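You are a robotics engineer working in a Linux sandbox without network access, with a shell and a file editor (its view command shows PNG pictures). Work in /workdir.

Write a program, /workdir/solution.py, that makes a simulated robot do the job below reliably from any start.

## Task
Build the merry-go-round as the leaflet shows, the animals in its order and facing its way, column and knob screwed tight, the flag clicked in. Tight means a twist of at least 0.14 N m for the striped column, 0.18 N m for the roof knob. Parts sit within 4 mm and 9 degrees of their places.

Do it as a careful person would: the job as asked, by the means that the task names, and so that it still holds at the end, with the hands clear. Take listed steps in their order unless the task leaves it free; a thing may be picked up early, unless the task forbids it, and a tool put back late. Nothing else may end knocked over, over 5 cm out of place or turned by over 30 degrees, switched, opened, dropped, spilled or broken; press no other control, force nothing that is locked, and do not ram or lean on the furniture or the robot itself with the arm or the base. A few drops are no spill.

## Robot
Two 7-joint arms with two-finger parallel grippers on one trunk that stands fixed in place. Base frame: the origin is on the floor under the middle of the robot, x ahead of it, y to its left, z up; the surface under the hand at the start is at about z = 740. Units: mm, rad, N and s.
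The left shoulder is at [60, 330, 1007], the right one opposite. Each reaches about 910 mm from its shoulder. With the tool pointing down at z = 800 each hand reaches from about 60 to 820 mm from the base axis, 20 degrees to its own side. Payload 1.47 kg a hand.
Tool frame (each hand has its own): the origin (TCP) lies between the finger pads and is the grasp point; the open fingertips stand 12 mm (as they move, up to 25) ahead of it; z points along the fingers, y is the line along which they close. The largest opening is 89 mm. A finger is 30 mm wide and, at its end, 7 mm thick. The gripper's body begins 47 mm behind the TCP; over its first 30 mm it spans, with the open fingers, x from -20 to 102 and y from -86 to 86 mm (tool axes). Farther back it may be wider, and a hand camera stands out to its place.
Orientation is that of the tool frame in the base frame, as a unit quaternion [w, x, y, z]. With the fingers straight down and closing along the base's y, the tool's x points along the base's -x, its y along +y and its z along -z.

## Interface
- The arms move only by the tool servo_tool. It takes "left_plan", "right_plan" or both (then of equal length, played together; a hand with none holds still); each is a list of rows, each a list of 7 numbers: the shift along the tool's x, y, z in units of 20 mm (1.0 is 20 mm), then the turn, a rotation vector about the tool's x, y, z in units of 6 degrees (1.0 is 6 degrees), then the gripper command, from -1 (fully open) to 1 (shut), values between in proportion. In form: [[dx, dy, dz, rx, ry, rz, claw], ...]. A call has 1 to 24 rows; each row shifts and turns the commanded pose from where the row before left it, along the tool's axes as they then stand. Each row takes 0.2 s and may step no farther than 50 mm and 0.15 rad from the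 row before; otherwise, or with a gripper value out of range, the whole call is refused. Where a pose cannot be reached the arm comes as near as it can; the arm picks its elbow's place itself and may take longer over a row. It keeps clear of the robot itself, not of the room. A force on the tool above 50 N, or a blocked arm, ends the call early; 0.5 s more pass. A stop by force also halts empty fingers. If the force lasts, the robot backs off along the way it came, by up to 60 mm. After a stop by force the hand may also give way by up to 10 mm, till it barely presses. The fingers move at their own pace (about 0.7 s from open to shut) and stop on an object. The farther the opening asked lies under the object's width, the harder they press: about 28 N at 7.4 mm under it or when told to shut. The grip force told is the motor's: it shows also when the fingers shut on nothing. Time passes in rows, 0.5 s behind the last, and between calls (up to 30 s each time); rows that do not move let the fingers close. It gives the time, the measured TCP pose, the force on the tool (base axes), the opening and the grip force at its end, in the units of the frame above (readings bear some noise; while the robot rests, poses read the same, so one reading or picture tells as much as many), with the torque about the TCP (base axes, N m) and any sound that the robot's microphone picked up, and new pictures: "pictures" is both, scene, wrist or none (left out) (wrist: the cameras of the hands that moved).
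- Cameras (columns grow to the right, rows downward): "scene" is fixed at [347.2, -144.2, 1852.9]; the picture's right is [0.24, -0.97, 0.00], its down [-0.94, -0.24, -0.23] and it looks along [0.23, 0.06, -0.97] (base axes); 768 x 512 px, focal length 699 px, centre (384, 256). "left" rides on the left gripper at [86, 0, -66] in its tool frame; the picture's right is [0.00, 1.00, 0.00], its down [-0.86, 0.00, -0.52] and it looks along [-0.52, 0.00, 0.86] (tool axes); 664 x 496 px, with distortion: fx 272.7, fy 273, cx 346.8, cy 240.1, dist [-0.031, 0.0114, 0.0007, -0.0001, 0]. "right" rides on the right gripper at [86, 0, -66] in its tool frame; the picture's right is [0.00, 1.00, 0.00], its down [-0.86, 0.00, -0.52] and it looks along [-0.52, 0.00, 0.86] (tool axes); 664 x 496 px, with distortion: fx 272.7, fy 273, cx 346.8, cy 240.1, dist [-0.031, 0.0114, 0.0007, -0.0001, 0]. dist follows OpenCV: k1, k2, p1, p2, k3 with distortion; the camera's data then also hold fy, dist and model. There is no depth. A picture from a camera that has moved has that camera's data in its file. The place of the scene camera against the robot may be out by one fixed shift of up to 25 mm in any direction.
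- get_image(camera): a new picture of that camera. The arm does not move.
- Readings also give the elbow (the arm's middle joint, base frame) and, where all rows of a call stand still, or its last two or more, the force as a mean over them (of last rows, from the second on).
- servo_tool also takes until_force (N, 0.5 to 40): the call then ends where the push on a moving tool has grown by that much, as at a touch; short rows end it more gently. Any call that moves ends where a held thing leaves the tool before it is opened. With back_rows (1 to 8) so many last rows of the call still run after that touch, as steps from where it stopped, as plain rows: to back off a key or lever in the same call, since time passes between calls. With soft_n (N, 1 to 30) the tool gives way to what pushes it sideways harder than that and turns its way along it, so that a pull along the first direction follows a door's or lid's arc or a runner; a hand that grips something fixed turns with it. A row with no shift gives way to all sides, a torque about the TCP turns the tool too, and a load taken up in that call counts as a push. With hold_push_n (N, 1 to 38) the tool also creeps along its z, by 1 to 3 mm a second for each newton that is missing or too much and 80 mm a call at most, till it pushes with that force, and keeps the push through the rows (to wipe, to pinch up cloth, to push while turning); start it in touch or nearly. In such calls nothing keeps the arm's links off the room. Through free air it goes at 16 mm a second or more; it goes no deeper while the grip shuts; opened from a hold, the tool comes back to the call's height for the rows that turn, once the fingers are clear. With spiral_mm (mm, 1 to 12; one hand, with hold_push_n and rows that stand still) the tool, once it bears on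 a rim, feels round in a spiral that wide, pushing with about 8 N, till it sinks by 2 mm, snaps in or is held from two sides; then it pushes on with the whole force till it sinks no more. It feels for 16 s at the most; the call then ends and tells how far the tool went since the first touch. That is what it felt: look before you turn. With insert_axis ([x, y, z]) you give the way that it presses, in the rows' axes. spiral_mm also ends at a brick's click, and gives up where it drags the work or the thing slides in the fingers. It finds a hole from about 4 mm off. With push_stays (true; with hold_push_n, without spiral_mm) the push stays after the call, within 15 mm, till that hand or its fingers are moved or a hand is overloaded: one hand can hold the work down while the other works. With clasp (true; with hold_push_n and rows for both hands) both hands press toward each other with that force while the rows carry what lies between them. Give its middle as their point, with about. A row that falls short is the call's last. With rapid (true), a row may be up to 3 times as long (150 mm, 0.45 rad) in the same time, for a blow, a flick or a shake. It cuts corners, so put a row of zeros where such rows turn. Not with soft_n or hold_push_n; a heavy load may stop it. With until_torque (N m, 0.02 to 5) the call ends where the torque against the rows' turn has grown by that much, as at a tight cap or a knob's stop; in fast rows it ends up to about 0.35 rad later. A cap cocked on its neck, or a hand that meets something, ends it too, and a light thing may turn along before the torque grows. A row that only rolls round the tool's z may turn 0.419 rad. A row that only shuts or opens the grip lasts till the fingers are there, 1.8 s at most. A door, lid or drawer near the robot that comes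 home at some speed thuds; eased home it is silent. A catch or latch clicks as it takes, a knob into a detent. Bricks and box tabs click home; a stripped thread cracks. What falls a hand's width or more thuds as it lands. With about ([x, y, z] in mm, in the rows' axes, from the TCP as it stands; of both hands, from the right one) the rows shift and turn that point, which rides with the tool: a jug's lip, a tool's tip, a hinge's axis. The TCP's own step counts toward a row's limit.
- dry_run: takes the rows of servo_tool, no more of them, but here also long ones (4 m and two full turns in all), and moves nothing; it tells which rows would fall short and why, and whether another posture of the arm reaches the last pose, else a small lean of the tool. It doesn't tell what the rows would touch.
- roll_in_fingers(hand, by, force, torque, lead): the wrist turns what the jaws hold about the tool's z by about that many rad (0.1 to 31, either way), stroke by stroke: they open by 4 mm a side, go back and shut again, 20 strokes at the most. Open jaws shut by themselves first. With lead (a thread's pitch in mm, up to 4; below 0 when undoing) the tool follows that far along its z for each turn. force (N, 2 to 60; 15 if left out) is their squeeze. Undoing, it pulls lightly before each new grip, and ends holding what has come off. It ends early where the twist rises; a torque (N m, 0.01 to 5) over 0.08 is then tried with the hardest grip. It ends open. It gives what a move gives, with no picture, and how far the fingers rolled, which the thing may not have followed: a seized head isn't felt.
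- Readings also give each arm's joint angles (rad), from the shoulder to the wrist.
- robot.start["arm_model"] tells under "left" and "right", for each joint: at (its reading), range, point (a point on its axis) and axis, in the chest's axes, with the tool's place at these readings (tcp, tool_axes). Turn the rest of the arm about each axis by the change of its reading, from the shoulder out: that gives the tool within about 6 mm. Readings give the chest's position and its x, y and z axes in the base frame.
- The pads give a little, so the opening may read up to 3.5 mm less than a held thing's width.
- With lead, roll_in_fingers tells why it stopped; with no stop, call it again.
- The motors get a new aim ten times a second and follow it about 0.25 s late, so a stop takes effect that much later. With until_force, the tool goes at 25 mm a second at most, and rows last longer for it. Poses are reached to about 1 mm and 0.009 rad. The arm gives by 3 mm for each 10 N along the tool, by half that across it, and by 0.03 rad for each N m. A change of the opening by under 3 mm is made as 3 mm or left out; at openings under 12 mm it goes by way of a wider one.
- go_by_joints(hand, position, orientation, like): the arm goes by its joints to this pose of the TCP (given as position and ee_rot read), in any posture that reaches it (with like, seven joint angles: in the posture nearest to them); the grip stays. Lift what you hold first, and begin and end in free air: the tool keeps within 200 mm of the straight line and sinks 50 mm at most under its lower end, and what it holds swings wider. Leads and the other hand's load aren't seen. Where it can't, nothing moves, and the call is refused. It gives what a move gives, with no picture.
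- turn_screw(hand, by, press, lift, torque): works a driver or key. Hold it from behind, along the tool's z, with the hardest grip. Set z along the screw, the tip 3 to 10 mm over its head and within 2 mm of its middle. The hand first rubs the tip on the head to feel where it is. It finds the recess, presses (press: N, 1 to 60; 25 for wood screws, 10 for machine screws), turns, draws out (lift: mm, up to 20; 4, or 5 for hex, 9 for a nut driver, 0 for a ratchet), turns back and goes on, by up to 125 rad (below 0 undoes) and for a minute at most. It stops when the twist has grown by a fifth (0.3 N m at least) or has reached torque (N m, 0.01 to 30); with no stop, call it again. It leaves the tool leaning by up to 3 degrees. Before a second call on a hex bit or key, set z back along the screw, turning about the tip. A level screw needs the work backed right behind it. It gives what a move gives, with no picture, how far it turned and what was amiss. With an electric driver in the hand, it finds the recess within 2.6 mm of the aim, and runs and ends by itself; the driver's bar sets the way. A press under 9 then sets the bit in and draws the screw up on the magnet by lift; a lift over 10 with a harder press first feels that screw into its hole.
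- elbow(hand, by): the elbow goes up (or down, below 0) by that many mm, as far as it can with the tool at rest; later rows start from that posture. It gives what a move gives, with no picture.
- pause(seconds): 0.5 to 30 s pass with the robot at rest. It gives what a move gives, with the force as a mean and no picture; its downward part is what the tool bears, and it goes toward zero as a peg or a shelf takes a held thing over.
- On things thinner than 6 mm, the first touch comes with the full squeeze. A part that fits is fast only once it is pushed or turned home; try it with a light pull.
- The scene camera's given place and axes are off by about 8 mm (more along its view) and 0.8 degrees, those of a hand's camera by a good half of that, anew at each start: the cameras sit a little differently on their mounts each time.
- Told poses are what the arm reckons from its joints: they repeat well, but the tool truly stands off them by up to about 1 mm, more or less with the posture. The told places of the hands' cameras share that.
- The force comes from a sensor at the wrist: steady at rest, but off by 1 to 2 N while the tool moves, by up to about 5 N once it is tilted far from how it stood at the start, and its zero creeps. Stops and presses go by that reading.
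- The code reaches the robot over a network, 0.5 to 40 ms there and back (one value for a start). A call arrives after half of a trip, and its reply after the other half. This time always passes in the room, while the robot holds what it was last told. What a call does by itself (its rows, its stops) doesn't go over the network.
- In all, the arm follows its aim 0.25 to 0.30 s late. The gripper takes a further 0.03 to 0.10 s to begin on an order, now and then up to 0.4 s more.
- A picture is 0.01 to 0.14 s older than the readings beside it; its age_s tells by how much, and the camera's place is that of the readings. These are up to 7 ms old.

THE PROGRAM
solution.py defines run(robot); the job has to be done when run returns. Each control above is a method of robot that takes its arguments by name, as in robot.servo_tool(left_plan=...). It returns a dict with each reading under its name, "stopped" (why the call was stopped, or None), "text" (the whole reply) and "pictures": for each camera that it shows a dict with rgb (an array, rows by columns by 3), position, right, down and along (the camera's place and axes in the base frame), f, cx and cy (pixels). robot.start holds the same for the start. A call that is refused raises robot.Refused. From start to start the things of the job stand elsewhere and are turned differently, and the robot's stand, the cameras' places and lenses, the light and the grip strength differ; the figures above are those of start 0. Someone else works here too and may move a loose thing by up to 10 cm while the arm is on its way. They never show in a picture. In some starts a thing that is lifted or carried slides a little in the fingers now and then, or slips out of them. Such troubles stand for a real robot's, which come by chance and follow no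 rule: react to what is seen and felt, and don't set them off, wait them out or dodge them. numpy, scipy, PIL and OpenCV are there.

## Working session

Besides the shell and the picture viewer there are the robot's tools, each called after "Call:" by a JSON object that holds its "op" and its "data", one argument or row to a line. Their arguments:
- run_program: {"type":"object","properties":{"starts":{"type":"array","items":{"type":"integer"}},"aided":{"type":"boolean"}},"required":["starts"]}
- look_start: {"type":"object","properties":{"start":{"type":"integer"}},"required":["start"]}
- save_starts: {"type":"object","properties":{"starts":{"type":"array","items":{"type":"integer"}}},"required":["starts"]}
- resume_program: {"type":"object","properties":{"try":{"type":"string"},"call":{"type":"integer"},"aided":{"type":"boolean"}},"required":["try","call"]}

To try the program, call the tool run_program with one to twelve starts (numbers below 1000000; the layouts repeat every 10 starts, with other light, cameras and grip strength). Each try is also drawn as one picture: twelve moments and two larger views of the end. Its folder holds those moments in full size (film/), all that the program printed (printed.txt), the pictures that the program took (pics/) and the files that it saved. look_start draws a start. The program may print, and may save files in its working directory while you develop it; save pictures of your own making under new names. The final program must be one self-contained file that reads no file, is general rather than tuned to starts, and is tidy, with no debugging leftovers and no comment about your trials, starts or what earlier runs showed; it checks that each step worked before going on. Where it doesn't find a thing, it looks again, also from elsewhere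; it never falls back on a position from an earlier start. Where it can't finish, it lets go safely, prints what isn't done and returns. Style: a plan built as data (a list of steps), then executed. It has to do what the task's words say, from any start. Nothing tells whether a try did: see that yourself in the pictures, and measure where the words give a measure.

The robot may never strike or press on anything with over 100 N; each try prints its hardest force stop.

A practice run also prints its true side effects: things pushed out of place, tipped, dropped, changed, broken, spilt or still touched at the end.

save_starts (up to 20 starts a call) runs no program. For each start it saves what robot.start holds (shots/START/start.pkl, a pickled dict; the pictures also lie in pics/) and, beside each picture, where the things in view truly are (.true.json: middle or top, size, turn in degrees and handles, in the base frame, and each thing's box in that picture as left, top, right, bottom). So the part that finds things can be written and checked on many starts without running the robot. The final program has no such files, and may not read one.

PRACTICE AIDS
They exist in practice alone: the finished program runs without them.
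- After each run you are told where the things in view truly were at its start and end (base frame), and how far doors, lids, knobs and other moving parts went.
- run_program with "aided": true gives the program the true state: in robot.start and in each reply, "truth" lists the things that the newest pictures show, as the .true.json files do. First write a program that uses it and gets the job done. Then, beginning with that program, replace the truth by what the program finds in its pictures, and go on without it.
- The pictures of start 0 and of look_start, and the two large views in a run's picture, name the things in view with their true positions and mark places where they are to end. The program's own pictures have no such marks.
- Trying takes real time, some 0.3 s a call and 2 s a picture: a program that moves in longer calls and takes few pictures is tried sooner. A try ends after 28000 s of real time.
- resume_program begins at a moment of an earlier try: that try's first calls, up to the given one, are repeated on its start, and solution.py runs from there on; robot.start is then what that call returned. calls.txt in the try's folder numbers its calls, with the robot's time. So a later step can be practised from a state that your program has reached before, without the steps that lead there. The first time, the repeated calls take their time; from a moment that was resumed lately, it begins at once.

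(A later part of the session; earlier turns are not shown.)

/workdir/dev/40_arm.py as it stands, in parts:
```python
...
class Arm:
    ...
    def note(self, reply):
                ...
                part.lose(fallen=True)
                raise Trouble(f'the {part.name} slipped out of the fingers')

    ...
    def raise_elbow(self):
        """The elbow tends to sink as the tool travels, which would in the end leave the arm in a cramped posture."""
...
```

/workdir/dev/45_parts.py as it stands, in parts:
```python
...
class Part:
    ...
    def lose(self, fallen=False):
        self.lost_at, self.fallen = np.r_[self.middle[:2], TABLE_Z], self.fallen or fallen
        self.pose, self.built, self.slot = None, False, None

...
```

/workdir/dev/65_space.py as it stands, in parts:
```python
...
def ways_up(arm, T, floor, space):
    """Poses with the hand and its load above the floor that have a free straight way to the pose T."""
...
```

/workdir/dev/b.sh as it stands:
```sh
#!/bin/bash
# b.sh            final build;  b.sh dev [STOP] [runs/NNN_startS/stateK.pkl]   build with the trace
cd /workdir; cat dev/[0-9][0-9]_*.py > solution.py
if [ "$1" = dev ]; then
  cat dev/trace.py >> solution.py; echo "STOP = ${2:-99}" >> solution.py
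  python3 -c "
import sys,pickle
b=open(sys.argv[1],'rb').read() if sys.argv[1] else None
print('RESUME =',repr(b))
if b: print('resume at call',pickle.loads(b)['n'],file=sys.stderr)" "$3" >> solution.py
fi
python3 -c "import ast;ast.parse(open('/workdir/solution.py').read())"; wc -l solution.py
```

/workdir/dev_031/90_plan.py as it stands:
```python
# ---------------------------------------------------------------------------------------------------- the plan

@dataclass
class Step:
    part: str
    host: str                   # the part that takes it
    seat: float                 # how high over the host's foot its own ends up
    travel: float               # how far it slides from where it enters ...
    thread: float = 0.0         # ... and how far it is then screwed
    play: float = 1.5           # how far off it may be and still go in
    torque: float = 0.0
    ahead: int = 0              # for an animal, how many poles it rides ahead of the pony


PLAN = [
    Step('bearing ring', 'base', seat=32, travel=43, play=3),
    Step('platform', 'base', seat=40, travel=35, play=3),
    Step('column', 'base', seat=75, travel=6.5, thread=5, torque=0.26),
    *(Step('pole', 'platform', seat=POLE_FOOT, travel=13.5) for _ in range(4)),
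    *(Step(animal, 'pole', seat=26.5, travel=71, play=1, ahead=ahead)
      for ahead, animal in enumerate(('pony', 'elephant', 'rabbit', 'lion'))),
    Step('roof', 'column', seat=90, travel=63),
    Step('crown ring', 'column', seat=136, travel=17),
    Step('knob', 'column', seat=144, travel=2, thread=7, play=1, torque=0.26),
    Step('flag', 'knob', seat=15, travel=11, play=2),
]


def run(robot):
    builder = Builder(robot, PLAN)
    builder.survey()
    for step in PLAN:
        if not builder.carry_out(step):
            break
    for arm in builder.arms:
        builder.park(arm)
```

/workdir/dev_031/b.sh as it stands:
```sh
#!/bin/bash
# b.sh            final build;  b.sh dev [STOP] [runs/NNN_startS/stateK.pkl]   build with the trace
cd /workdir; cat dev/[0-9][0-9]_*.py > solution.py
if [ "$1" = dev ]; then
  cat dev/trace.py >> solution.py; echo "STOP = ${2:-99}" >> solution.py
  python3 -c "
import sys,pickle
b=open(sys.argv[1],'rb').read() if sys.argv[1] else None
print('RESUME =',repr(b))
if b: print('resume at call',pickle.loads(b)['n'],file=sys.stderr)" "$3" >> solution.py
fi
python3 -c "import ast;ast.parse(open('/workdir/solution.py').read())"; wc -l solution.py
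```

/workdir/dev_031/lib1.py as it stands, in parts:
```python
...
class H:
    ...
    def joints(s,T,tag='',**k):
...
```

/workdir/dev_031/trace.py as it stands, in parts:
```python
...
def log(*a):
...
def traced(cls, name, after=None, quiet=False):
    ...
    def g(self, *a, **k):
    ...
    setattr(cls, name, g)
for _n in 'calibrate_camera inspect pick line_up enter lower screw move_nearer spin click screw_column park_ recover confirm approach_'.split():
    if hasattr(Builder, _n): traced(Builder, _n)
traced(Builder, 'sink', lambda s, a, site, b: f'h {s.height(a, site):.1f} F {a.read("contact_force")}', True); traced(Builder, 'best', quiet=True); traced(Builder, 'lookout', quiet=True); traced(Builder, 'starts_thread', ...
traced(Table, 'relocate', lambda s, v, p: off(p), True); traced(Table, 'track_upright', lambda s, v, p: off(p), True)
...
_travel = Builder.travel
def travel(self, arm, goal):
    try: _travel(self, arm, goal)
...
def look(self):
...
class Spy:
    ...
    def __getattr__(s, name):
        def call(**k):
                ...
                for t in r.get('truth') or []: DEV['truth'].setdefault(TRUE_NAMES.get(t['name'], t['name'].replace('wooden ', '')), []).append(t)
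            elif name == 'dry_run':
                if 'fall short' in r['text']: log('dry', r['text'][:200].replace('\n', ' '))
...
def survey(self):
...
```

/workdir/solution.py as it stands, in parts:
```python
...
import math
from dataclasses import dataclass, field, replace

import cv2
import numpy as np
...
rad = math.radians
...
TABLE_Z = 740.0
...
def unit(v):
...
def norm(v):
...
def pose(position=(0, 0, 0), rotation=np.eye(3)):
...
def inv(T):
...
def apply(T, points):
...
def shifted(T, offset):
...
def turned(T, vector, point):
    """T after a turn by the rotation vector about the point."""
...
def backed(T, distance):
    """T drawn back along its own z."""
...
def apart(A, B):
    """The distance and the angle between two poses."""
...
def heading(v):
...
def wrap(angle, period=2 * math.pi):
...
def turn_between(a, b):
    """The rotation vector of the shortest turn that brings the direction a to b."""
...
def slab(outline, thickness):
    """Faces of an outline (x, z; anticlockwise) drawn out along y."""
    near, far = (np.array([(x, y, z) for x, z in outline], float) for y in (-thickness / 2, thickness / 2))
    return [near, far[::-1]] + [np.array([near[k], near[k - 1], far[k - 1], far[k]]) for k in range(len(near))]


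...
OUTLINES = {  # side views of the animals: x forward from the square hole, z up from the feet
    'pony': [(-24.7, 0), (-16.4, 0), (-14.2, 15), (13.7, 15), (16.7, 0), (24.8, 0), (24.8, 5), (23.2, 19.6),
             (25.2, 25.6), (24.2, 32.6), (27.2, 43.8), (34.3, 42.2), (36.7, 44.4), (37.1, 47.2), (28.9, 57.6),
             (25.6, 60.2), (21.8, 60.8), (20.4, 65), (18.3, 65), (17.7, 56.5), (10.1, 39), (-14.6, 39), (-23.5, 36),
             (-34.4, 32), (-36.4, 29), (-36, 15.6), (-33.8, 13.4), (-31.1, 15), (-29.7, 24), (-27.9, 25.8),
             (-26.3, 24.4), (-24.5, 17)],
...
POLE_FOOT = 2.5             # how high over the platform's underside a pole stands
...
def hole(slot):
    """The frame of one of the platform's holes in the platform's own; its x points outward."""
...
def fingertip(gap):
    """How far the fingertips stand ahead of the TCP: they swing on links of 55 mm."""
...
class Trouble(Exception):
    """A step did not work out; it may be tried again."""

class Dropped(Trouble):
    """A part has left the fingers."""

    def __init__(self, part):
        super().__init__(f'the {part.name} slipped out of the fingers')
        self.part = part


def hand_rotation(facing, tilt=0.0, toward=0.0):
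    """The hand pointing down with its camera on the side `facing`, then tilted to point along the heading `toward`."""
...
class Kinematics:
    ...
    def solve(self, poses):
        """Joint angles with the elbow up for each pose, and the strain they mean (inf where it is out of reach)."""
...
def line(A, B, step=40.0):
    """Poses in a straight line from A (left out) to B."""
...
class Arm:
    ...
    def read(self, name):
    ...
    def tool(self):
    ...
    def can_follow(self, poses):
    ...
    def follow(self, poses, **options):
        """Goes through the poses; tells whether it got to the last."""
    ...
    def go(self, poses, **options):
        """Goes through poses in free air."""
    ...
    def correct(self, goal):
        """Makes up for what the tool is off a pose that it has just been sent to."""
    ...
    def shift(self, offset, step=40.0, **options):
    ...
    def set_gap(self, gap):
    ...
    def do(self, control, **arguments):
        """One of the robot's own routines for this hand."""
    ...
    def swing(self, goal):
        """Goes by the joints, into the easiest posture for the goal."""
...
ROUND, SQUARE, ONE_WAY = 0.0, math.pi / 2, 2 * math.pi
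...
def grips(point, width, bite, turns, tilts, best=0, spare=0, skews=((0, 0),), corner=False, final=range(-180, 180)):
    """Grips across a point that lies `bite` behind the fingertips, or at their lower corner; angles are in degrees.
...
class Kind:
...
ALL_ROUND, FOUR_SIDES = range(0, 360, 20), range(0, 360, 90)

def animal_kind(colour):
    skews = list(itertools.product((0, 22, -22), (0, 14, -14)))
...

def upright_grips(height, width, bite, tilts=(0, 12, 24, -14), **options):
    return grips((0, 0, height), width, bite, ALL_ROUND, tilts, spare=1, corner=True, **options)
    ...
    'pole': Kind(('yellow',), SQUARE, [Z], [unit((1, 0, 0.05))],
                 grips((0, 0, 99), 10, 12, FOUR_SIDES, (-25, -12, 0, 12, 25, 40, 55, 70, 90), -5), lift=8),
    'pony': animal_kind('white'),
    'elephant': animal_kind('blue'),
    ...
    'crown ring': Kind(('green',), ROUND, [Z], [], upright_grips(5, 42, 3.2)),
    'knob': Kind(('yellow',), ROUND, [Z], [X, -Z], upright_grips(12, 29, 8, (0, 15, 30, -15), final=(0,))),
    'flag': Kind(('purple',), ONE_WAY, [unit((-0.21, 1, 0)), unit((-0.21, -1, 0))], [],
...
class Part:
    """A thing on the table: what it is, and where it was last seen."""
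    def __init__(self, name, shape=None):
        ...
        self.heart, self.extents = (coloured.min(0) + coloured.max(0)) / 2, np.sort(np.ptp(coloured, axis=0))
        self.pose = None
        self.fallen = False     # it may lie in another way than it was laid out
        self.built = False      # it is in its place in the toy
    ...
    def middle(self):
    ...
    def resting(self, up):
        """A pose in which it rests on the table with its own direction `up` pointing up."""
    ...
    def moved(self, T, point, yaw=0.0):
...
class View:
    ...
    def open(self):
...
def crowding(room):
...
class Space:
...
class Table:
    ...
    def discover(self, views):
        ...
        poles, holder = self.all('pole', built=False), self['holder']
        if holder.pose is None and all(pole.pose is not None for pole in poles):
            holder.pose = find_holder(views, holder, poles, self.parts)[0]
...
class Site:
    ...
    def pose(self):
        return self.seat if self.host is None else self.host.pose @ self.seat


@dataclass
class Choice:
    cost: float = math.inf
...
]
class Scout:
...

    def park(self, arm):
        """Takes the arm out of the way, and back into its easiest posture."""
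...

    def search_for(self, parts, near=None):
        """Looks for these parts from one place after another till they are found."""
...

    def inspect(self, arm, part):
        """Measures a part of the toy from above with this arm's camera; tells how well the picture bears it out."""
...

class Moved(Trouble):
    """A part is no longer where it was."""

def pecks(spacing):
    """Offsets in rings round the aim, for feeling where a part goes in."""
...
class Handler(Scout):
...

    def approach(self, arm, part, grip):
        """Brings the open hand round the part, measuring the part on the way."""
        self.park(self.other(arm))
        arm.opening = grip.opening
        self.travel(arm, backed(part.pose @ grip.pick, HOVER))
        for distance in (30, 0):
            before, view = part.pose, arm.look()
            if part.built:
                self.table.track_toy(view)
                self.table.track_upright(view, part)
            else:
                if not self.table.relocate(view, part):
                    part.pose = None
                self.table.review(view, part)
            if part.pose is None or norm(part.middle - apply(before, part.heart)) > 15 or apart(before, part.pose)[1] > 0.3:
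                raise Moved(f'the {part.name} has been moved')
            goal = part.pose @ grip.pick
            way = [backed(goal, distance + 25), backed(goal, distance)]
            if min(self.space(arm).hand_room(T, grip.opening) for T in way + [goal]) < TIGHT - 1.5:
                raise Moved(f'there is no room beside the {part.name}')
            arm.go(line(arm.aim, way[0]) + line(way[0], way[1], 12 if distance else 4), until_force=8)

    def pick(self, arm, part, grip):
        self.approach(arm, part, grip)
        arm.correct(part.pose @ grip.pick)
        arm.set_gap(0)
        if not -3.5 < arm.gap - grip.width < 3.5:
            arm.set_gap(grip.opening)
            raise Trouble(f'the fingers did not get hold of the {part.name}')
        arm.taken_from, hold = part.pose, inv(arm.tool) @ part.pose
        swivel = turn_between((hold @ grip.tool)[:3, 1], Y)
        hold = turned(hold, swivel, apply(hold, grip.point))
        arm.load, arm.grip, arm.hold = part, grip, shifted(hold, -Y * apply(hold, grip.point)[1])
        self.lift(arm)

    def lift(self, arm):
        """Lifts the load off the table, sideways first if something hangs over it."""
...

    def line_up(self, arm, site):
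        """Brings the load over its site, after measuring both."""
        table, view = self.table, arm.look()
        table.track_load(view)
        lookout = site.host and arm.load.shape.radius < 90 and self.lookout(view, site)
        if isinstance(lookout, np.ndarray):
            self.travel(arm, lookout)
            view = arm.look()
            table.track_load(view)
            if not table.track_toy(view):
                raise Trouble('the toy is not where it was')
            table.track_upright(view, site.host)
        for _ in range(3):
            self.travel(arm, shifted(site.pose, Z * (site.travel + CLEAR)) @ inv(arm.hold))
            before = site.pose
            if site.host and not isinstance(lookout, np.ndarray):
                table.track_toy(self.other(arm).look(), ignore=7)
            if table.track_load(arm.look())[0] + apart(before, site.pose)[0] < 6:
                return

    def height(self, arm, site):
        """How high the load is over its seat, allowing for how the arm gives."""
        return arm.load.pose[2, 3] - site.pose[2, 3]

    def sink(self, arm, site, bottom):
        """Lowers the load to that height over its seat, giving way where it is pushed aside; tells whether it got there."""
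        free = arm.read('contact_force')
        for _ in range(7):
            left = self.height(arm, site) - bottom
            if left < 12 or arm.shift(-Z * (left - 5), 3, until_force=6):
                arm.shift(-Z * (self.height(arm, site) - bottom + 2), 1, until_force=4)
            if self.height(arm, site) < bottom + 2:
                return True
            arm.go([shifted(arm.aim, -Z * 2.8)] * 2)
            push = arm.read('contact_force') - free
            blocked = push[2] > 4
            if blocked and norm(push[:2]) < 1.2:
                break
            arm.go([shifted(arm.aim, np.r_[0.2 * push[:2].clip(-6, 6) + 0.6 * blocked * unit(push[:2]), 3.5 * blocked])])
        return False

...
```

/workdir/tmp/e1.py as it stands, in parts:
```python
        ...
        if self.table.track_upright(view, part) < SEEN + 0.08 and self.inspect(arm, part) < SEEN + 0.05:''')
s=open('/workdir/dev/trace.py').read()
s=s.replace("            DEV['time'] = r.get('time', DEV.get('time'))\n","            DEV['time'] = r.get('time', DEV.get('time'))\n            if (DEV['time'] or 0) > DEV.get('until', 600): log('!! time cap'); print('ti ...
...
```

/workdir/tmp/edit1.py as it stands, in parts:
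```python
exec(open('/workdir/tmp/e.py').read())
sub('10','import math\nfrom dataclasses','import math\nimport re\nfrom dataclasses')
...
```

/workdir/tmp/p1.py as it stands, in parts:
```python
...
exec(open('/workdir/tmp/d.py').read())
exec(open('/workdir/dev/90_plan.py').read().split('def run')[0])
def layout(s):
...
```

```bash
cd /workdir && cat > tmp/edit2.py <<'E'
exec(open('/workdir/tmp/e.py').read())
sub('40','''def hand_rotation''','''class Dropped(Trouble):
    """A part has left the fingers."""


class Moved(Trouble):
    """A thing is no longer where it was."""


def hand_rotation''')
sub('40',"raise Trouble(f'the {part.name} slipped","raise Dropped(f'the {part.name} slipped")
cut('80','    def travel(self','    def park(self','''    def glide(self, arm, goal):
        """Takes the hand to the goal by the first route that the arm can follow; tells whether there is one."""
        legs = next((legs for legs in routes(arm, goal, self.space(arm)) if arm.can_follow(sum(legs, []))), [])
        for leg in legs:
            if not arm.follow(leg + leg[-1:]):
                if 'force' in str(arm.reply['stopped']):
                    raise Trouble(f'the {arm.side} hand met something on its way')
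                return False
            arm.raise_elbow()
        return bool(legs)

    def travel(self, arm, goal):
        """Takes the hand to the goal; if need be by way of its easiest posture, taken high over everything."""
        if self.glide(arm, goal):
            return
        top = max([TABLE_Z + 130] + [apply(part.pose, part.shape.corners)[:, 2].max() for part in self.table.toy])
        for floor in (885, top + 70):
            ways = (line(arm.aim, T) for T in ways_up(arm, arm.aim, floor, self.space(arm)))
            arm.follow(next((way for way in ways if arm.can_follow(way)), []))
        if underside(arm, arm.tool) < top + 45:
            raise Trouble(f'the {arm.side} hand cannot get clear')
        arm.swing(shifted(arm.home, Z * max(0, top + 70 - underside(arm, arm.home))))
        if not self.glide(arm, goal):
            raise Trouble(f'the {arm.side} hand has no free way')

    def visit(self, arm, goal):
        """A picture from there, in a list that is empty if the hand cannot get there."""
        if arm.joints.solve([goal])[1][0] > 6 or self.space(arm).room(arm, [goal]) < 20:
            return []
        try:
            self.travel(arm, goal)
        except Dropped:
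            raise
        except Trouble:
            return []
        return [arm.look()]

''')
cut('80','    def search_for(self','    def inspect(self','''    def search_near(self, part):
        """Looks for a part round the spot where it was lost, from one side after another."""
        arm = min(self.arms, key=lambda arm: norm(arm.joints.shoulder - part.lost_at))
        self.park(self.other(arm))
        for angles in ((0, 20, 0, 300), (50, 35, 50, 300), (-50, 35, -50, 300)):
            if part.pose is None:
                self.table.discover(self.regard(arm, part.lost_at, *angles))

    def search_for(self, parts):
        """Looks for these parts from one place after another till they are found."""
        for part in parts:
            if part.pose is None and part.lost_at is not None:
                self.search_near(part)
        for stations, arm in itertools.product(STATIONS[::-1], self.arms):
            if any(part.pose is None and part.name != 'holder' for part in parts):
                self.table.discover(self.scan(arm, stations))

''')
cut('80','class Moved(Trouble)','def pecks','')
cut('80','    def approach(self','    def lift(self','''    def approach(self, arm, part, grip):
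        """Brings the open hand round the part, measuring the part on the way."""
        self.park(self.other(arm))
        arm.opening = grip.opening
        self.travel(arm, backed(part.pose @ grip.pick, HOVER))
        for distance in (30, 0):
            before, view = part.pose, arm.look()
            if part.built:
                self.table.track_toy(view)
                self.table.track_upright(view, part)
            else:
                if not self.table.relocate(view, part):
                    part.lose(fallen=part.name == 'pole')
                self.table.review(view, part)
            if part.pose is None or norm(part.middle - apply(before, part.heart)) > 15 or apart(before, part.pose)[1] > 0.3:
                raise Moved(f'the {part.name} has been moved')
            goal = part.pose @ grip.pick
            way = [backed(goal, distance + 25), backed(goal, distance)]
            if min(self.space(arm).hand_room(T, grip.opening) for T in way + [goal]) < TIGHT - 1.5:
                raise Moved(f'there is no room beside the {part.name}')
            arm.go(line(arm.aim, way[0]) + line(way[0], way[1], 12 if distance else 4), until_force=8)
        arm.correct(goal)

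    def pick(self, arm, part, grip):
        self.approach(arm, part, grip)
        arm.set_gap(0)
        if abs(arm.gap - grip.width) > (3.5 if grip.final else 9):
            arm.set_gap(grip.opening)
            raise Trouble(f'the fingers did not get hold of the {part.name}')
        hold = inv(arm.tool) @ part.pose
        hold = turned(hold, turn_between((hold @ grip.tool)[:3, 1], Y), apply(hold, grip.point))
        arm.load, arm.grip, arm.hold = part, replace(grip, width=arm.gap), shifted(hold, -Y * apply(hold, grip.point)[1])
        arm.taken_from, arm.sounds = part.pose, []
        self.lift(arm)

''')
sub('80',"part.lose(fallen=part.name == 'pole')","part.lose()")
cut('80','    def line_up(self',None,'''    def line_up(self, arm, site):
        """Brings the load over its site, after measuring both."""
        table, view = self.table, arm.look()
        table.track_load(view)
        lookout = self.lookout(view, site) if site.host and not arm.load.broad else None
        if lookout is not None:
            self.travel(arm, lookout)
            view = arm.look()
            table.track_load(view)
            if not table.track_toy(view):
                self.inspect(arm, site.host)
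            else:
                table.track_upright(view, site.host)
        for _ in range(3):
            self.travel(arm, shifted(site.pose, Z * (site.travel + CLEAR)) @ inv(arm.hold))
            before = site.pose
            if site.host and lookout is None:
                table.track_toy(self.other(arm).look(), ignore=7)
            if table.track_load(arm.look())[0] + apart(before, site.pose)[0] < 6:
                return

    def sink(self, arm, site, bottom):
        """Lowers the load to that height over its seat, giving way where it is pushed aside; tells whether it got there."""
        free = arm.read('contact_force')
        for _ in range(5):
            left = site.height(arm.load) - bottom
            if left < 12 or arm.shift(-Z * (left - 5), 3, until_force=6):
                arm.shift(-Z * (site.height(arm.load) - bottom + 2), 1, until_force=4)
            if site.height(arm.load) < bottom + 2:
                return True
            arm.follow([shifted(arm.aim, -Z * 2.8)] * 2)
            push = arm.read('contact_force') - free
            blocked = push[2] > 4
            if blocked and norm(push[:2]) < 1.2:
                break
            arm.follow([shifted(arm.aim, np.r_[0.2 * push[:2].clip(-6, 6) + 0.6 * blocked * unit(push[:2]), 3.5 * blocked])] * 2)
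        return False

    def starts_thread(self, arm):
        """Turns the load half round under a light push, and tries with a light pull whether a thread holds it."""
        axis, back = arm.load.pose[:3, 3], max(0.0, 0.5 - arm.read('joint angles')[6])
        arm.follow([turned(arm.aim, Z * angle, axis) for angle in np.linspace(0, back, 2 + int(back / 0.13))])
        arm.follow([turned(arm.aim, -Z * angle, axis) for angle in np.linspace(0, 3, 23)], hold_push_n=4)
        arm.shift(Z * 1.2)
        return not arm.shift(Z * 5, 0.5, until_force=6)

    def enter(self, arm, site, step):
        """Feels round the site till the load goes in. Where the way in is too short to tell by, a thread has to."""
        for offset in pecks(1.2 * step.play):
            start = shifted(site.pose, Z * (site.travel + 3) + offset) @ inv(arm.hold)
            arm.go(line(arm.aim, start, 8))
            arm.correct(start)
            sunk = self.sink(arm, site, max(site.travel - 8, site.travel / 5))
            if self.starts_thread(arm) if site.travel < 4 else sunk:
                return
            arm.shift(Z * (site.travel + 3 - site.height(arm.load)), 2, until_force=7)
        arm.shift(Z * CLEAR, 4, until_force=7)
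        raise Trouble(f'the {step.part} does not go in')

    def lower(self, arm, site):
        """Slides the load down to its seat. Where it jams, rocking the hand swivels it straight between the fingers."""
        for _ in range(3):
            if self.sink(arm, site, 0.5) or site.height(arm.load) < 7:
                return
            start, pivot = arm.aim, apply(arm.load.pose, Z * 15)
            for lean in (0.12, -0.12, 0.07, -0.07, 0):
                arm.follow(line(arm.aim, turned(start, start[:3, 1] * lean, pivot), 2), until_force=10)

    def let_go(self, arm):
        arm.load = None
        arm.set_gap(arm.gap + RELEASE)
        arm.go(line(arm.aim, backed(arm.aim, 45), 10))

    def set_down(self, arm, site):
        part = arm.load
        self.line_up(arm, site)
        arm.go([shifted(site.pose @ inv(arm.hold), Z * (site.travel + 8))])
        self.lower(arm, site)
        self.let_go(arm)
        part.pose = site.pose


# ---------------------------------------------------------------------------------------------------- building

PITCH = 1.25                # of both threads
TWIST = 0.26                # N m; what they are tightened with
ROD_TOP, PALM = 152.6, 47.2
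COLUMN_TURNERS = grips((0, 0, ROD_TOP - PALM + 9 - fingertip(32)), 32, 0, ALL_ROUND, (0,))
FLAG_PRESSERS = grips((0, 0, 68), 0, 0, ALL_ROUND, (0, 12, 24))
POLE_PUSHERS = grips((0, 0, 104), 10, 6, FOUR_SIDES, (0, 15, 30))


class Builder(Handler):
    """Carries out the steps of the plan."""

    def __init__(self, robot):
        super().__init__(robot, ['leaflet', 'base', 'platform', 'roof', 'column', 'elephant', 'rabbit', 'lion', 'crown ring',
                                 'flag', 'bearing ring', 'pony', 'pole', 'pole', 'pole', 'pole', 'knob', 'holder'])
        self.failures = []      # the arms and grips with which something went wrong

    def sites(self, step):
        table, seat = self.table, pose(Z * (step.seat + step.thread))
        poles = table.all('pole', built=True)
        if step.part == 'pole':
            wanted = set(range(4)) - {pole.slot for pole in poles}
            places = [(table['platform'], hole(slot) @ turned(seat, Z * k * SQUARE, Z), slot)
                      for slot in range(4) for k in range(4)]
        elif step.host == 'pole':
            wanted = {(table['pony'].slot + step.ahead) % 4} if step.ahead else range(4)
            places = [(pole, turned(seat, Z * SQUARE, Z), pole.slot) for pole in poles]
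        else:
            return [Site(table[step.host], turned(seat, Z * rad(yaw), Z), step.travel) for yaw in ALL_ROUND]
        return [Site(host, T, step.travel, slot, min(((slot - other + 2) % 4 - 2 for other in wanted), key=abs))
                for host, T, slot in places]

    def best(self, takes, sites):
        return choose(self.arms, Space(self.table.clouds()), takes, sites, self.failures)

    def fetch(self, step):
        """Gets the step's part into a hand that can fit it, turning the platform or moving the part first if need be."""
        for _ in range(8):
            parts = self.table.all(step.part, built=False)
            if all(part.pose is None for part in parts):
                self.search_for(parts[:1])
            parts = [part for part in parts if part.pose is not None]
            if not parts:
                raise Trouble(f'the {step.part} is nowhere to be seen')
            choice = self.best(grips_on(parts, final=True), self.sites(step))
            try:
                if choice.cost > 9 and self.move_nearer(parts[0], step, choice.cost):
                    continue
                if choice.cost == math.inf:
                    break
                if choice.site.spin:
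                    self.spin(choice.site.spin)
                    continue
                self.failures.append((choice.arm, choice.grip.name))
                if choice.part.broad:
                    self.inspect(choice.arm, choice.site.host)
                self.pick(choice.arm, choice.part, choice.grip)
                return choice
            except Moved:
                self.failures.clear()
        raise Trouble(f'the {step.part} cannot be picked up')

    def free_spot(self, part, side):
        """A place for the part on the left (1) or right (-1) of the table, with room round it and in easy reach."""
        spots = np.array(list(itertools.product(range(380, 661, 20), side * np.arange(0, 481, 20))), float)
        room = cKDTree(np.vstack(self.table.clouds(part))[:, :2]).query(spots)[0] - part.shape.radius
        room = np.minimum(room, np.linalg.norm(spots - self.table['base'].middle[:2], axis=1) - 190)
        return spots[np.argmax(np.minimum(room, 60) - np.linalg.norm(spots - (450, 0), axis=1) / 10 - 1e3 * (room < 25))]

    def move_nearer(self, part, step, cost):
        """Sets the part down, upright if it has to be, where it can be taken at less than this cost.

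        Tells whether there is such a place.
        """
        best, stand_in = Choice(cost - 2), Part(part.name)
        stance = part.pose if grips_on([part], final=True) else part.resting(part.kind.rests[0])
        for side in sorted((1, -1), key=lambda side: -side * part.middle[1]):
            spot = self.free_spot(part, side)
            for yaw in range(0, 360, 45):
                stand_in.pose = part.moved(stance, spot, rad(yaw))
                choice = self.best(grips_on([part], final=False), [Site(None, stand_in.pose)])
                if choice.cost < math.inf:
                    choice.cost = choice.cost / 3 + self.best(grips_on([stand_in], final=True), self.sites(step)).cost
                best = min(best, choice, key=lambda choice: choice.cost)
                if best.cost < 5:
                    break
            if best.arm:
                self.pick(best.arm, part, best.grip)
                self.set_down(best.arm, best.site)
                return True
        return False

    def spin(self, quarters):
        """Turns the platform by a quarter turn, with open fingers round the top of a pole."""
        table, options = self.table, []
        angle, axis = np.sign(quarters) * SQUARE, table['platform'].pose[:3, 3]
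        for arm, pole, grip in itertools.product(self.arms, table.all('pole', built=True), POLE_PUSHERS):
            ends = [turned(pole.pose @ grip.tool, Z * angle * share, axis) for share in (0, 0.5, 1)]
            q, strain = arm.joints.solve([backed(ends[0], HOVER), *ends])
            if np.abs(np.diff(q[:, 6])).max() < 2 and strain.max() < math.inf:
                space = self.space(arm)
                room = min(space.hand_room(backed(ends[0], distance), grip.opening) for distance in (0, 30, 60))
                options.append((strain.max() + crowding(room) + grip.cost / 3 + 3 * (grip.name[1] % 180 != 0)
                                + 3 * self.failures.count((arm, grip.name)), arm, pole, grip))
        cost, arm, pole, grip = min(options, key=lambda option: option[0], default=(math.inf,) + (None,) * 3)
        if cost == math.inf:
            raise Trouble('no hand can turn the platform')
        self.failures.append((arm, grip.name))
        self.approach(arm, pole, grip)
        arm.set_gap(13)
        start, axis = arm.aim, table['platform'].pose[:3, 3]
        arm.follow([turned(start, Z * angle * share, axis) for share in np.minimum(np.linspace(0.05, 1.1, 22), 1)], until_force=12)
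        table.spin(wrap(heading(arm.tool[:3, 3] - axis) - heading(start[:3, 3] - axis)))
        self.let_go(arm)
        table.track_toy(arm.look())
        self.failures.pop()

    def fit(self, step):
        """Puts the step's part in its place; returns the arm, which is still round it, and the part."""
        choice = self.fetch(step)
        arm, part, site = choice.arm, choice.part, choice.site
        for last in (False, False, True):
            try:
                self.line_up(arm, site)
                self.enter(arm, site, step)
                self.lower(arm, site)
                break
            except Dropped:
                if norm((part.lost_at - apply(site.pose, part.heart))[:2]) > 8:
                    raise
                break                   # it fell right over its place, and may well be in it
            except Trouble:
                if last:
                    raise
        part.built, part.slot, part.pose = True, site.slot, site.pose
        if step.part == 'pole':
            part.pose = site.host.pose @ hole(site.slot) @ pose(Z * step.seat)
        self.failures.clear()
        return arm, part

    def release(self, arm, part, step):
        """All that a part needs which is held by its own weight."""
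        self.let_go(arm)
        return arm

    def straddle(self, arm, part, ways):
        """Lets go of a part of the toy, and comes back to it from above with the hand that best can; returns its arm."""
        self.let_go(arm)
        self.confirm(arm, part)
        choice = self.best([(part, grip) for grip in ways], [Site(None, part.pose)])
        if choice.cost == math.inf:
            raise Trouble(f'no hand can get over the {part.name}')
        self.failures.append((choice.arm, choice.grip.name))
        self.approach(choice.arm, part, choice.grip)
        return choice.arm

    def turn_tight(self, arm, part, step):
        """Turns what is between the fingers till it has run down its thread and is tight."""
        arm.load = None
        for _ in range(5):
            report = arm.do('roll_in_fingers', by=31, lead=PITCH, torque=TWIST)
            slip = re.search(r'at about ([\\d.]+) N m', report)
            part.turns += float(re.search(r'fingers rolled: ([\\d.]+)', report)[1]) / (2 * math.pi)
            if 'rose to the torque' in report or slip and float(slip[1]) > step.torque + 0.02:
                break
        else:
            raise Trouble(f'the {part.name} does not come tight')
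        arm.opening = arm.gap
        if part.turns * PITCH < step.thread / 2:
            arm.do('roll_in_fingers', by=-2 * math.pi * part.turns, lead=-PITCH)
            part.turns = 0.0
            raise Trouble(f'the {part.name} binds on its thread')
        part.pose = pose(apply(self.table[step.host].pose, Z * step.seat), part.pose[:3, :3])
        return self.release(arm, part, step)

    def screw_column(self, arm, column, step):
        """The fingers only just reach the column's body, with the palm right over the top of its rod."""
        arm = self.straddle(arm, column, COLUMN_TURNERS)
        if arm.shift(-Z * 16, 1, until_force=3):
            raise Trouble('the column is not standing on its stud')
        arm.shift(Z * 1.5)
        return self.turn_tight(arm, column, step)

    def screw_knob(self, arm, knob, step):
        if not arm.load:
            arm = self.straddle(arm, knob, [grip for grip in knob.kind.grips if grip.final])
        return self.turn_tight(arm, knob, step)

    def push_home(self, arm, depth):
        """Pushes down ever harder till a click is heard; tells whether one was."""
        for force in (12, 22, 32, 39):
            if not clicked(arm.sounds):
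                arm.shift(-Z * depth, 0.6, until_force=force)
        return clicked(arm.sounds)

    def click_in(self, arm, flag, step):
        """Pushes the flag home while it is in the fingers, or else with their tips on its top."""
        if not (arm.load and self.push_home(arm, 12)):
            arm = self.straddle(arm, flag, FLAG_PRESSERS)
            arm.set_gap(0)
            home = self.push_home(arm, 22)
            arm.shift(Z * 15)
            if not home:
                raise Trouble('the flag does not click')
        return self.release(arm, flag, step)

    def confirm(self, arm, part):
        """Checks in pictures that the part has stayed in its place."""
        view = arm.look()
        self.table.track_toy(view)
        if self.table.track_upright(view, part) > SEEN + 0.08:
            return
        score, place = self.inspect(arm, part), (part.pose, part.slot)
        if score > SEEN + 0.05:
            return
        part.lose(fallen=True)
        self.search_near(part)
        if part.pose is not None or score < SEEN - 0.1:
            raise Trouble(f'the {part.name} is not in its place')
        part.built, (part.pose, part.slot) = True, place

    def empty(self, arm):
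        """Frees the hand: a loose part is put back, or down on a free spot, before the fingers open."""
        part = arm.load
        if part and not part.built:
            spots = [part.moved(arm.taken_from, self.free_spot(part, side)) for side in (arm.outward, -arm.outward)]
            for T in [arm.taken_from, *spots]:
                try:
                    return self.set_down(arm, Site(None, T, 14.0 * (part.name == 'pole')))
                except Trouble:
                    if not arm.load:
                        break
        if arm.load and not part.built:
            arm.shift(-Z * (underside(arm, arm.aim) - TABLE_Z), 5, until_force=4)
            part.lose(fallen=True)
        if arm.load or self.space(arm).room(arm, [arm.aim]) < 15:
            self.let_go(arm)

    def recover(self):
        for arm in self.arms:
            try:
                self.empty(arm)
            except Trouble as trouble:
                print(trouble)

    def carry_out(self, step):
        """Tells whether the step could be done."""
        part, fast = None, False
        for _ in range(5):
            try:
                if part is None or not part.built:
                    (arm, part), fast = self.fit(step), False
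                if not fast:
                    arm, fast = step.finish(self, arm, part, step), True
                self.confirm(arm, part)
                self.failures.clear()
                return True
            except Trouble as trouble:
                print(f'{step.part}: {trouble}')
                self.recover()
        return False

    def stand_clear(self):
        self.recover()
        for arm in self.arms:
            try:
                self.park(arm)
            except Trouble as trouble:
                print(trouble)
''')
sub('80','''def pecks(spacing)''','''def clicked(sounds):
    """Whether something has clicked home, and not popped out since."""
    return re.findall('snap|click|pop', ' '.join(sounds))[-1:] in (['snap'], ['click'])


def pecks(spacing)''')
sub('75','''        return self.seat if self.host is None else self.host.pose @ self.seat
''','''        return self.seat if self.host is None else self.host.pose @ self.seat

    def height(self, part):
        return part.pose[2, 3] - self.pose[2, 3]
''')
sub('45',"""        self.pose = None
        self.lost_at""","""        self.broad = self.shape.radius > 90     # in a hand, it blocks the view of that hand's camera
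        self.pose = None
        self.lost_at""")
sub('45',"""anticlockwise

    @property""","""anticlockwise
        self.turns = 0.0        # how often it has been turned on its thread

    @property""")
sub('45',"self.pose, self.built, self.slot = None, False, None","self.pose, self.built, self.slot, self.turns = None, False, None, 0.0")
open('/workdir/dev/90_plan.py','w').write('''

# ---------------------------------------------------------------------------------------------------- the plan

@dataclass
class Step:
    part: str
    host: str                   # the part that takes it
    seat: float                 # how high over the host's foot its own ends up
    travel: float               # how far it slides from where it enters ...
    thread: float = 0.0         # ... and how far it is then screwed
    torque: float = 0.0         # N m; the least that counts as tight
    play: float = 1.5           # how far off it may be and still go in
    ahead: int = 0              # for an animal, how many poles it rides ahead of the pony
    finish: Callable = Builder.release


RIDERS = ('pony', 'elephant', 'rabbit', 'lion')     # the leaflet's order; they all face anticlockwise, seen from above

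PLAN = [
    Step('bearing ring', 'base', seat=32, travel=43, play=3),
    Step('platform', 'base', seat=40, travel=35, play=3),
    Step('column', 'base', seat=75, travel=6.5, thread=5, torque=0.14, finish=Builder.screw_column),
    *(Step('pole', 'platform', seat=POLE_FOOT, travel=13.5) for _ in range(4)),
    *(Step(animal, 'pole', seat=26.5, travel=71, play=1, ahead=ahead) for ahead, animal in enumerate(RIDERS)),
    Step('roof', 'column', seat=90, travel=63),
    Step('crown ring', 'column', seat=136, travel=17),
    Step('knob', 'column', seat=144, travel=2, thread=7, torque=0.18, play=1, finish=Builder.screw_knob),
    Step('flag', 'knob', seat=15, travel=11, play=2, finish=Builder.click_in),
]


def run(robot):
    builder, to_do = Builder(robot), list(PLAN)
    try:
        builder.survey()
        while to_do and builder.carry_out(to_do[0]):
            to_do.pop(0)
    except (Trouble, robot.Refused) as trouble:
        print(trouble)
    builder.stand_clear()
    print('not done: ' + ', '.join(step.part for step in to_do) if to_do else 'the merry-go-round is built')
''')
sub('10','from dataclasses import dataclass, field, replace\n','from dataclasses import dataclass, field, replace\nfrom typing import Callable\n')
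s=open('/workdir/dev/trace.py').read()
s=s.replace("'calibrate_camera inspect pick line_up enter lower screw move_nearer spin click screw_column park_ recover confirm approach_'","'calibrate_camera inspect pick line_up enter lower turn_tight move_nearer spin straddle recover confirm search_near set_down'")
s=s.replace("s.height(a, site)","site.height(a.load)").replace("traced(Builder, 'starts_thread', quiet=True)","traced(Builder, 'starts_thread', quiet=True); traced(Builder, 'push_home', quiet=True)")
s=s.replace("""            elif name == 'dry_run':""","""            elif name == 'elbow': log('elbow', k['hand'][0], round(k['by']), np.array(r[k['hand'] + '_joint angles']))
            elif name == 'dry_run':""")
open('/workdir/dev/trace.py','w').write(s)
E
python3 tmp/edit2.py && dev/b.sh dev 99 runs/031_start1/state13.pkl && python3 -c "
import solution" && grep -n "stopped" runs/031_start5/log.txt | grep -v touch | head -8 | cut -c1-260; grep -n "stopped" runs/030_*/log.txt | grep -v -E "touch|rose" | head | cut -c1-260
```

```text
2027 solution.py
82: 169   roll_ r [589.9 -29.8 922.6] F [ 0.2 -0.1 -0.4] gap 47.5 fingers rolled: 6.109 | strokes: 5 | stopped: the twist at the wrist rose to the torque asked for
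386: 604   servo r [ 727.1 -420.8  920.1] F [-0.2 -0.4 -1. ] gap 0.0 heard: thud | stopped in row 16 (right hand): the held thing left the tool
runs/030_start7/log.txt:154: 350  travel failed L [662 -48 902]z[ 4 -3 -9]x[ 7 -6  5] [659 -50 892]z[ 4 -3 -9]x[ 7 -6  5] [ 0.5  0.6  0.1  1.6  0.1  0.4 -0.3] the left hand was stopped on its way
runs/030_start7/log.txt:155: 350  !! Trouble the left hand was stopped on its way
runs/030_start9/log.txt:217: 456  !! Trouble the left hand was stopped on its wayresume at call 463
```

```bash
cd /workdir && cat > tmp/edit3.py <<'E'
exec(open('/workdir/tmp/e.py').read())
sub('70',"if holder.pose is None and all(pole.pose is not None for pole in poles):","if holder.pose is None and sum(pole.pose is not None for pole in poles) == 4:")
sub('80','''        for part in parts:
            if part.pose is None and part.lost_at is not None:
                self.search_near(part)
        for stations''','''        for stations''')
sub('80','''            if all(part.pose is None for part in parts):
                self.search_for(parts[:1])
''','''            for part in parts:
                if part.pose is None and part.lost_at is not None:
                    self.search_near(part)
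            if all(part.pose is None for part in parts):
                self.search_for(parts[:1])
''')
sub('80','''        self.let_go(arm)
        self.confirm(arm, part)
        choice''','''        self.empty(arm)
        self.confirm(arm, part)
        choice''')
cut('80','    def move_nearer(self','    def spin(self','''    def spots(self, part, stance, side):
        """Poses for the part on a free spot, turned this way and that."""
        spot = self.free_spot(part, side)
        return [Site(None, part.moved(stance, spot, rad(yaw))) for yaw in range(0, 360, 45)]

    def relay(self, part, stance, final, sites, cost):
        """Sets the part down where it costs less than that to take it on to one of the sites; tells whether it could."""
        best, stand_in = Choice(cost - 2), Part(part.name)
        for side in sorted((1, -1), key=lambda side: -side * part.middle[1]):
            for spot in self.spots(part, stance, side):
                stand_in.pose, choice = spot.pose, self.best(grips_on([part], final=False), [spot])
                if choice.cost < math.inf:
                    choice.cost = choice.cost / 3 + self.best(grips_on([stand_in], final), sites).cost
                best = min(best, choice, key=lambda choice: choice.cost)
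                if best.cost < 5:
                    break
            if best.arm:
                self.failures.append((best.arm, best.grip.name))
                self.pick(best.arm, part, best.grip)
                self.set_down(best.arm, best.site)
                self.failures.pop()
                return True
        return False

    def make_handy(self, part, step, cost):
        """Moves a part that is awkward to take, and stands it up if it has fallen over; tells whether it did anything."""
        if grips_on([part], final=True):
            return self.relay(part, part.pose, True, self.sites(step), cost)
        upright = part.resting(part.kind.rests[0])
        return (self.relay(part, upright, True, self.sites(step), cost)
                or self.relay(part, part.pose, False, self.spots(part, upright, np.sign(part.middle[1])), cost))

''')
sub('80','self.move_nearer(parts[0], step, choice.cost)','self.make_handy(parts[0], step, choice.cost)')
cut('45','def animal_kind','def upright_grips','''def animal_kind(name, colour):
    """An animal is fitted with the fingers on its flanks; one that lies on its side is stood up by its chest and tail."""
    skews = list(itertools.product((0, 22, -22), (0, 14, -14)))
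    body = [x for x, z in OUTLINES[name] if z < 39]
    middle, length = (min(body) + max(body)) / 2, round(np.ptp(body))
    return Kind((colour,), ONE_WAY, [Z], [Y, -Y], grips((0, 0, 30), 20, 7, (0, 180), (-25, 0, 18, 36), 36, 3, skews)
                + grips((middle, 0, 15.5), length, 0, (90, 270), (57,), 57, 0.6, final=())
                + grips((middle, 0, 22), length, 6, (90, 270), (90, -90), final=()))


''')
for n,c in (('pony','white'),('elephant','blue'),('rabbit','pink'),('lion','orange')): sub('45',f"animal_kind('{c}')",f"animal_kind('{n}', '{c}')")
sub('45',"(-25, -12, 0, 12, 25, 40, 55, 70, 90), -5), lift=8),","(-25, -12, 0, 12, 25, 40, 55, 70, 90), -5)\n                 + grips((0, 0, 96), 10, 3, FOUR_SIDES, (60, 75, 91), spare=7.5), lift=8),")
sub('45',"""[Z], [X, -Z], upright_grips(12, 29, 8, (0, 15, 30, -15), final=(0,))),""","""[Z], [X], upright_grips(12, 29, 8, (0, 15, 30, -15), final=(0,))
                 + grips((0, 0, 17.5), 29, 4, (180,), (57,), 57, final=()) + grips((0, 0, 10.5), 29, 0, (0,), (-33,), final=())
                 + grips((0, 0, 10), 29, 6, (0, 180), (90, -90), final=())),""")
s=open('/workdir/dev/trace.py').read()
s=s.replace('move_nearer spin','make_handy relay spin')
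s+='''_line_up = Builder.line_up
def line_up(self, arm, site):
    if arm.load.name in DROP and site.host:
        roll = DROP.pop(arm.load.name); log('?? practice drop', arm.load.name)
        arm.go([turned(shifted(arm.aim, Z * 25 + (-40 * X if arm.load.name == 'pole' else 0)), arm.load.pose[:3, 0] * rad(roll), arm.load.middle)])
        arm.set_gap(arm.gap + 25); arm.set_gap(0)
    return _line_up(self, arm, site)
Builder.line_up = line_up
'''
open('/workdir/dev/trace.py','w').write(s)
s=open('/workdir/dev/b.sh').read()
s=s.replace('''echo "STOP = ${2:-99}" >> solution.py''','''echo "STOP = ${2:-99}" >> solution.py; echo "DROP = dict($DROP)" >> solution.py''')
open('/workdir/dev/b.sh','w').write(s)
E
python3 tmp/edit3.py && grep -n "def spots" dev/*.py && sed -i 's/def spots(self, part, stance, side)/def stopovers(self, part, stance, side)/; s/self\.spots(/self.stopovers(/g' dev/80_builder.py && dev/b.sh dev 99 runs/031_start1/state13.pkl && python3 -c "
import solution as s
for n in ('pony','elephant','rabbit','lion','knob','pole'):
    p=s.Part(n)
    for up in (*p.kind.rests,*p.kind.falls):
        p.pose=p.resting(up); print(n,up.round(2),[g.name[:3] for _,g in s.grips_on([p],False) if not g.final or n=='pole' and up[2]<.5][-6:], len(s.grips_on([p],True)))
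"
```

```text
dev/60_find.py:8:def spots(view, part, height, others):
dev/80_builder.py:368:    def spots(self, part, stance, side):
2053 solution.py
pony [0. 0. 1.] [(62, 90, 57), (62, 270, 57)] 72
pony [0. 1. 0.] [(62, 270, 57), (62, 90, -90), (62, 270, 90)] 0
pony [-0. -1. -0.] [(62, 90, 57), (62, 90, 90), (62, 270, -90)] 0
elephant [0. 0. 1.] [(58, 90, 57), (58, 270, 57)] 72
elephant [0. 1. 0.] [(58, 270, 57), (58, 90, -90), (58, 270, 90)] 0
elephant [-0. -1. -0.] [(58, 90, 57), (58, 90, 90), (58, 270, -90)] 0
rabbit [0. 0. 1.] [(67, 90, 57), (67, 270, 57)] 72
rabbit [0. 1. 0.] [(67, 270, 57), (67, 90, -90), (67, 270, 90)] 0
rabbit [-0. -1. -0.] [(67, 90, 57), (67, 90, 90), (67, 270, -90)] 0
lion [0. 0. 1.] [(63, 90, 57), (63, 270, 57)] 72
lion [0. 1. 0.] [(63, 270, 57), (63, 90, -90), (63, 270, 90)] 0
lion [-0. -1. -0.] [(63, 90, 57), (63, 90, 90), (63, 270, -90)] 0
knob [0. 0. 1.] [(29, 320, -15), (29, 340, 15), (29, 340, 30), (29, 340, -15), (29, 180, 57), (29, 0, -33)] 18
knob [1. 0. 0.] [(29, 180, 57), (29, 0, -33), (29, 0, -90), (29, 180, 90)] 0
pole [0. 0. 1.] [] 48
pole [ 1.   0.  -0.1] [(10, 180, 60), (10, 180, 75), (10, 180, 91)] 3resume at call 463
```

```bash
cd /workdir && sed -i 's/(57,), 57, 0.6, final=())/(57,), spare=0.6, final=())/; s/(180,), (57,), 57, final=())/(180,), (57,), final=())/' dev/45_parts.py && dev/b.sh dev 99 runs/031_start1/state13.pkl
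```

```text
2053 solution.py
resume at call 463
```

Call:
{"op": "resume_program", "data": {
  "try": "031_start1",
  "call": 463,
  "aided": true
}}

```text
start 1: the program ran to its end; ended at 1452 s after 209 calls; force stops 0; side effects: none; picture: runs/033_start1/film.png
truly, at the start (base frame, mm): merry-go-round base middle [612.0, -51.0, 783.0], turned -90.0 degrees; bearing ring middle [731.0, -269.0, 744.0], turned -15.0 degrees; round platform middle [522.0, 197.0, 756.0], turned -34.0 degrees; square pole middle [762.0, 308.0, 805.0], turned -92.0 degrees; wooden pony middle [584.0, 383.0, 773.0], turned -177.0 degrees; square pole middle [760.0, 253.0, 805.0], turned -92.0 degrees; wooden elephant middle [461.0, 434.0, 770.0], turned -97.0 degrees; square pole middle [758.0, 198.0, 805.0], turned -92.0 degrees; wooden rabbit middle [689.0, 448.0, 774.0], turned 65.0 degrees; square pole middle [756.0, 143.0, 805.0], turned -92.0 degrees; wooden lion middle [471.0, 517.0, 768.0], turned 12.0 degrees; striped roof middle [575.0, -270.0, 763.0], turned -90.0 degrees; crown ring middle [493.0, -465.0, 744.0], turned -113.0 degrees; striped column middle [829.0, -334.0, 756.0], turned -112.0 degrees; roof knob middle [345.0, -158.0, 753.0], turned -177.0 degrees; peg flag middle [446.0, -97.0, 745.0], turned -78.0 degrees
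truly, at the end (base frame, mm): merry-go-round base middle [612.0, -48.0, 783.0], turned 129.0 degrees; round platform middle [612.0, -49.0, 796.0], turned 165.0 degrees; wooden pony middle [594.0, -112.0, 842.0], turned -15.0 degrees; wooden elephant middle [677.0, -63.0, 839.0], turned 75.0 degrees; square pole middle [594.0, -113.0, 840.0], turned 75.0 degrees; wooden rabbit middle [630.0, 15.0, 843.0], turned 165.0 degrees; wooden lion middle [548.0, -32.0, 837.0], turned -105.0 degrees; striped roof middle [612.0, -48.0, 928.0], turned 135.0 degrees; crown ring middle [612.0, -48.0, 955.0], turned 178.0 degrees; striped column middle [612.0, -48.0, 891.0], turned 43.0 degrees; roof knob middle [612.0, -48.0, 972.0], turned 39.0 degrees; peg flag middle [618.0, -37.0, 1004.0], turned 63.0 degrees
the merry-go-round is built
```

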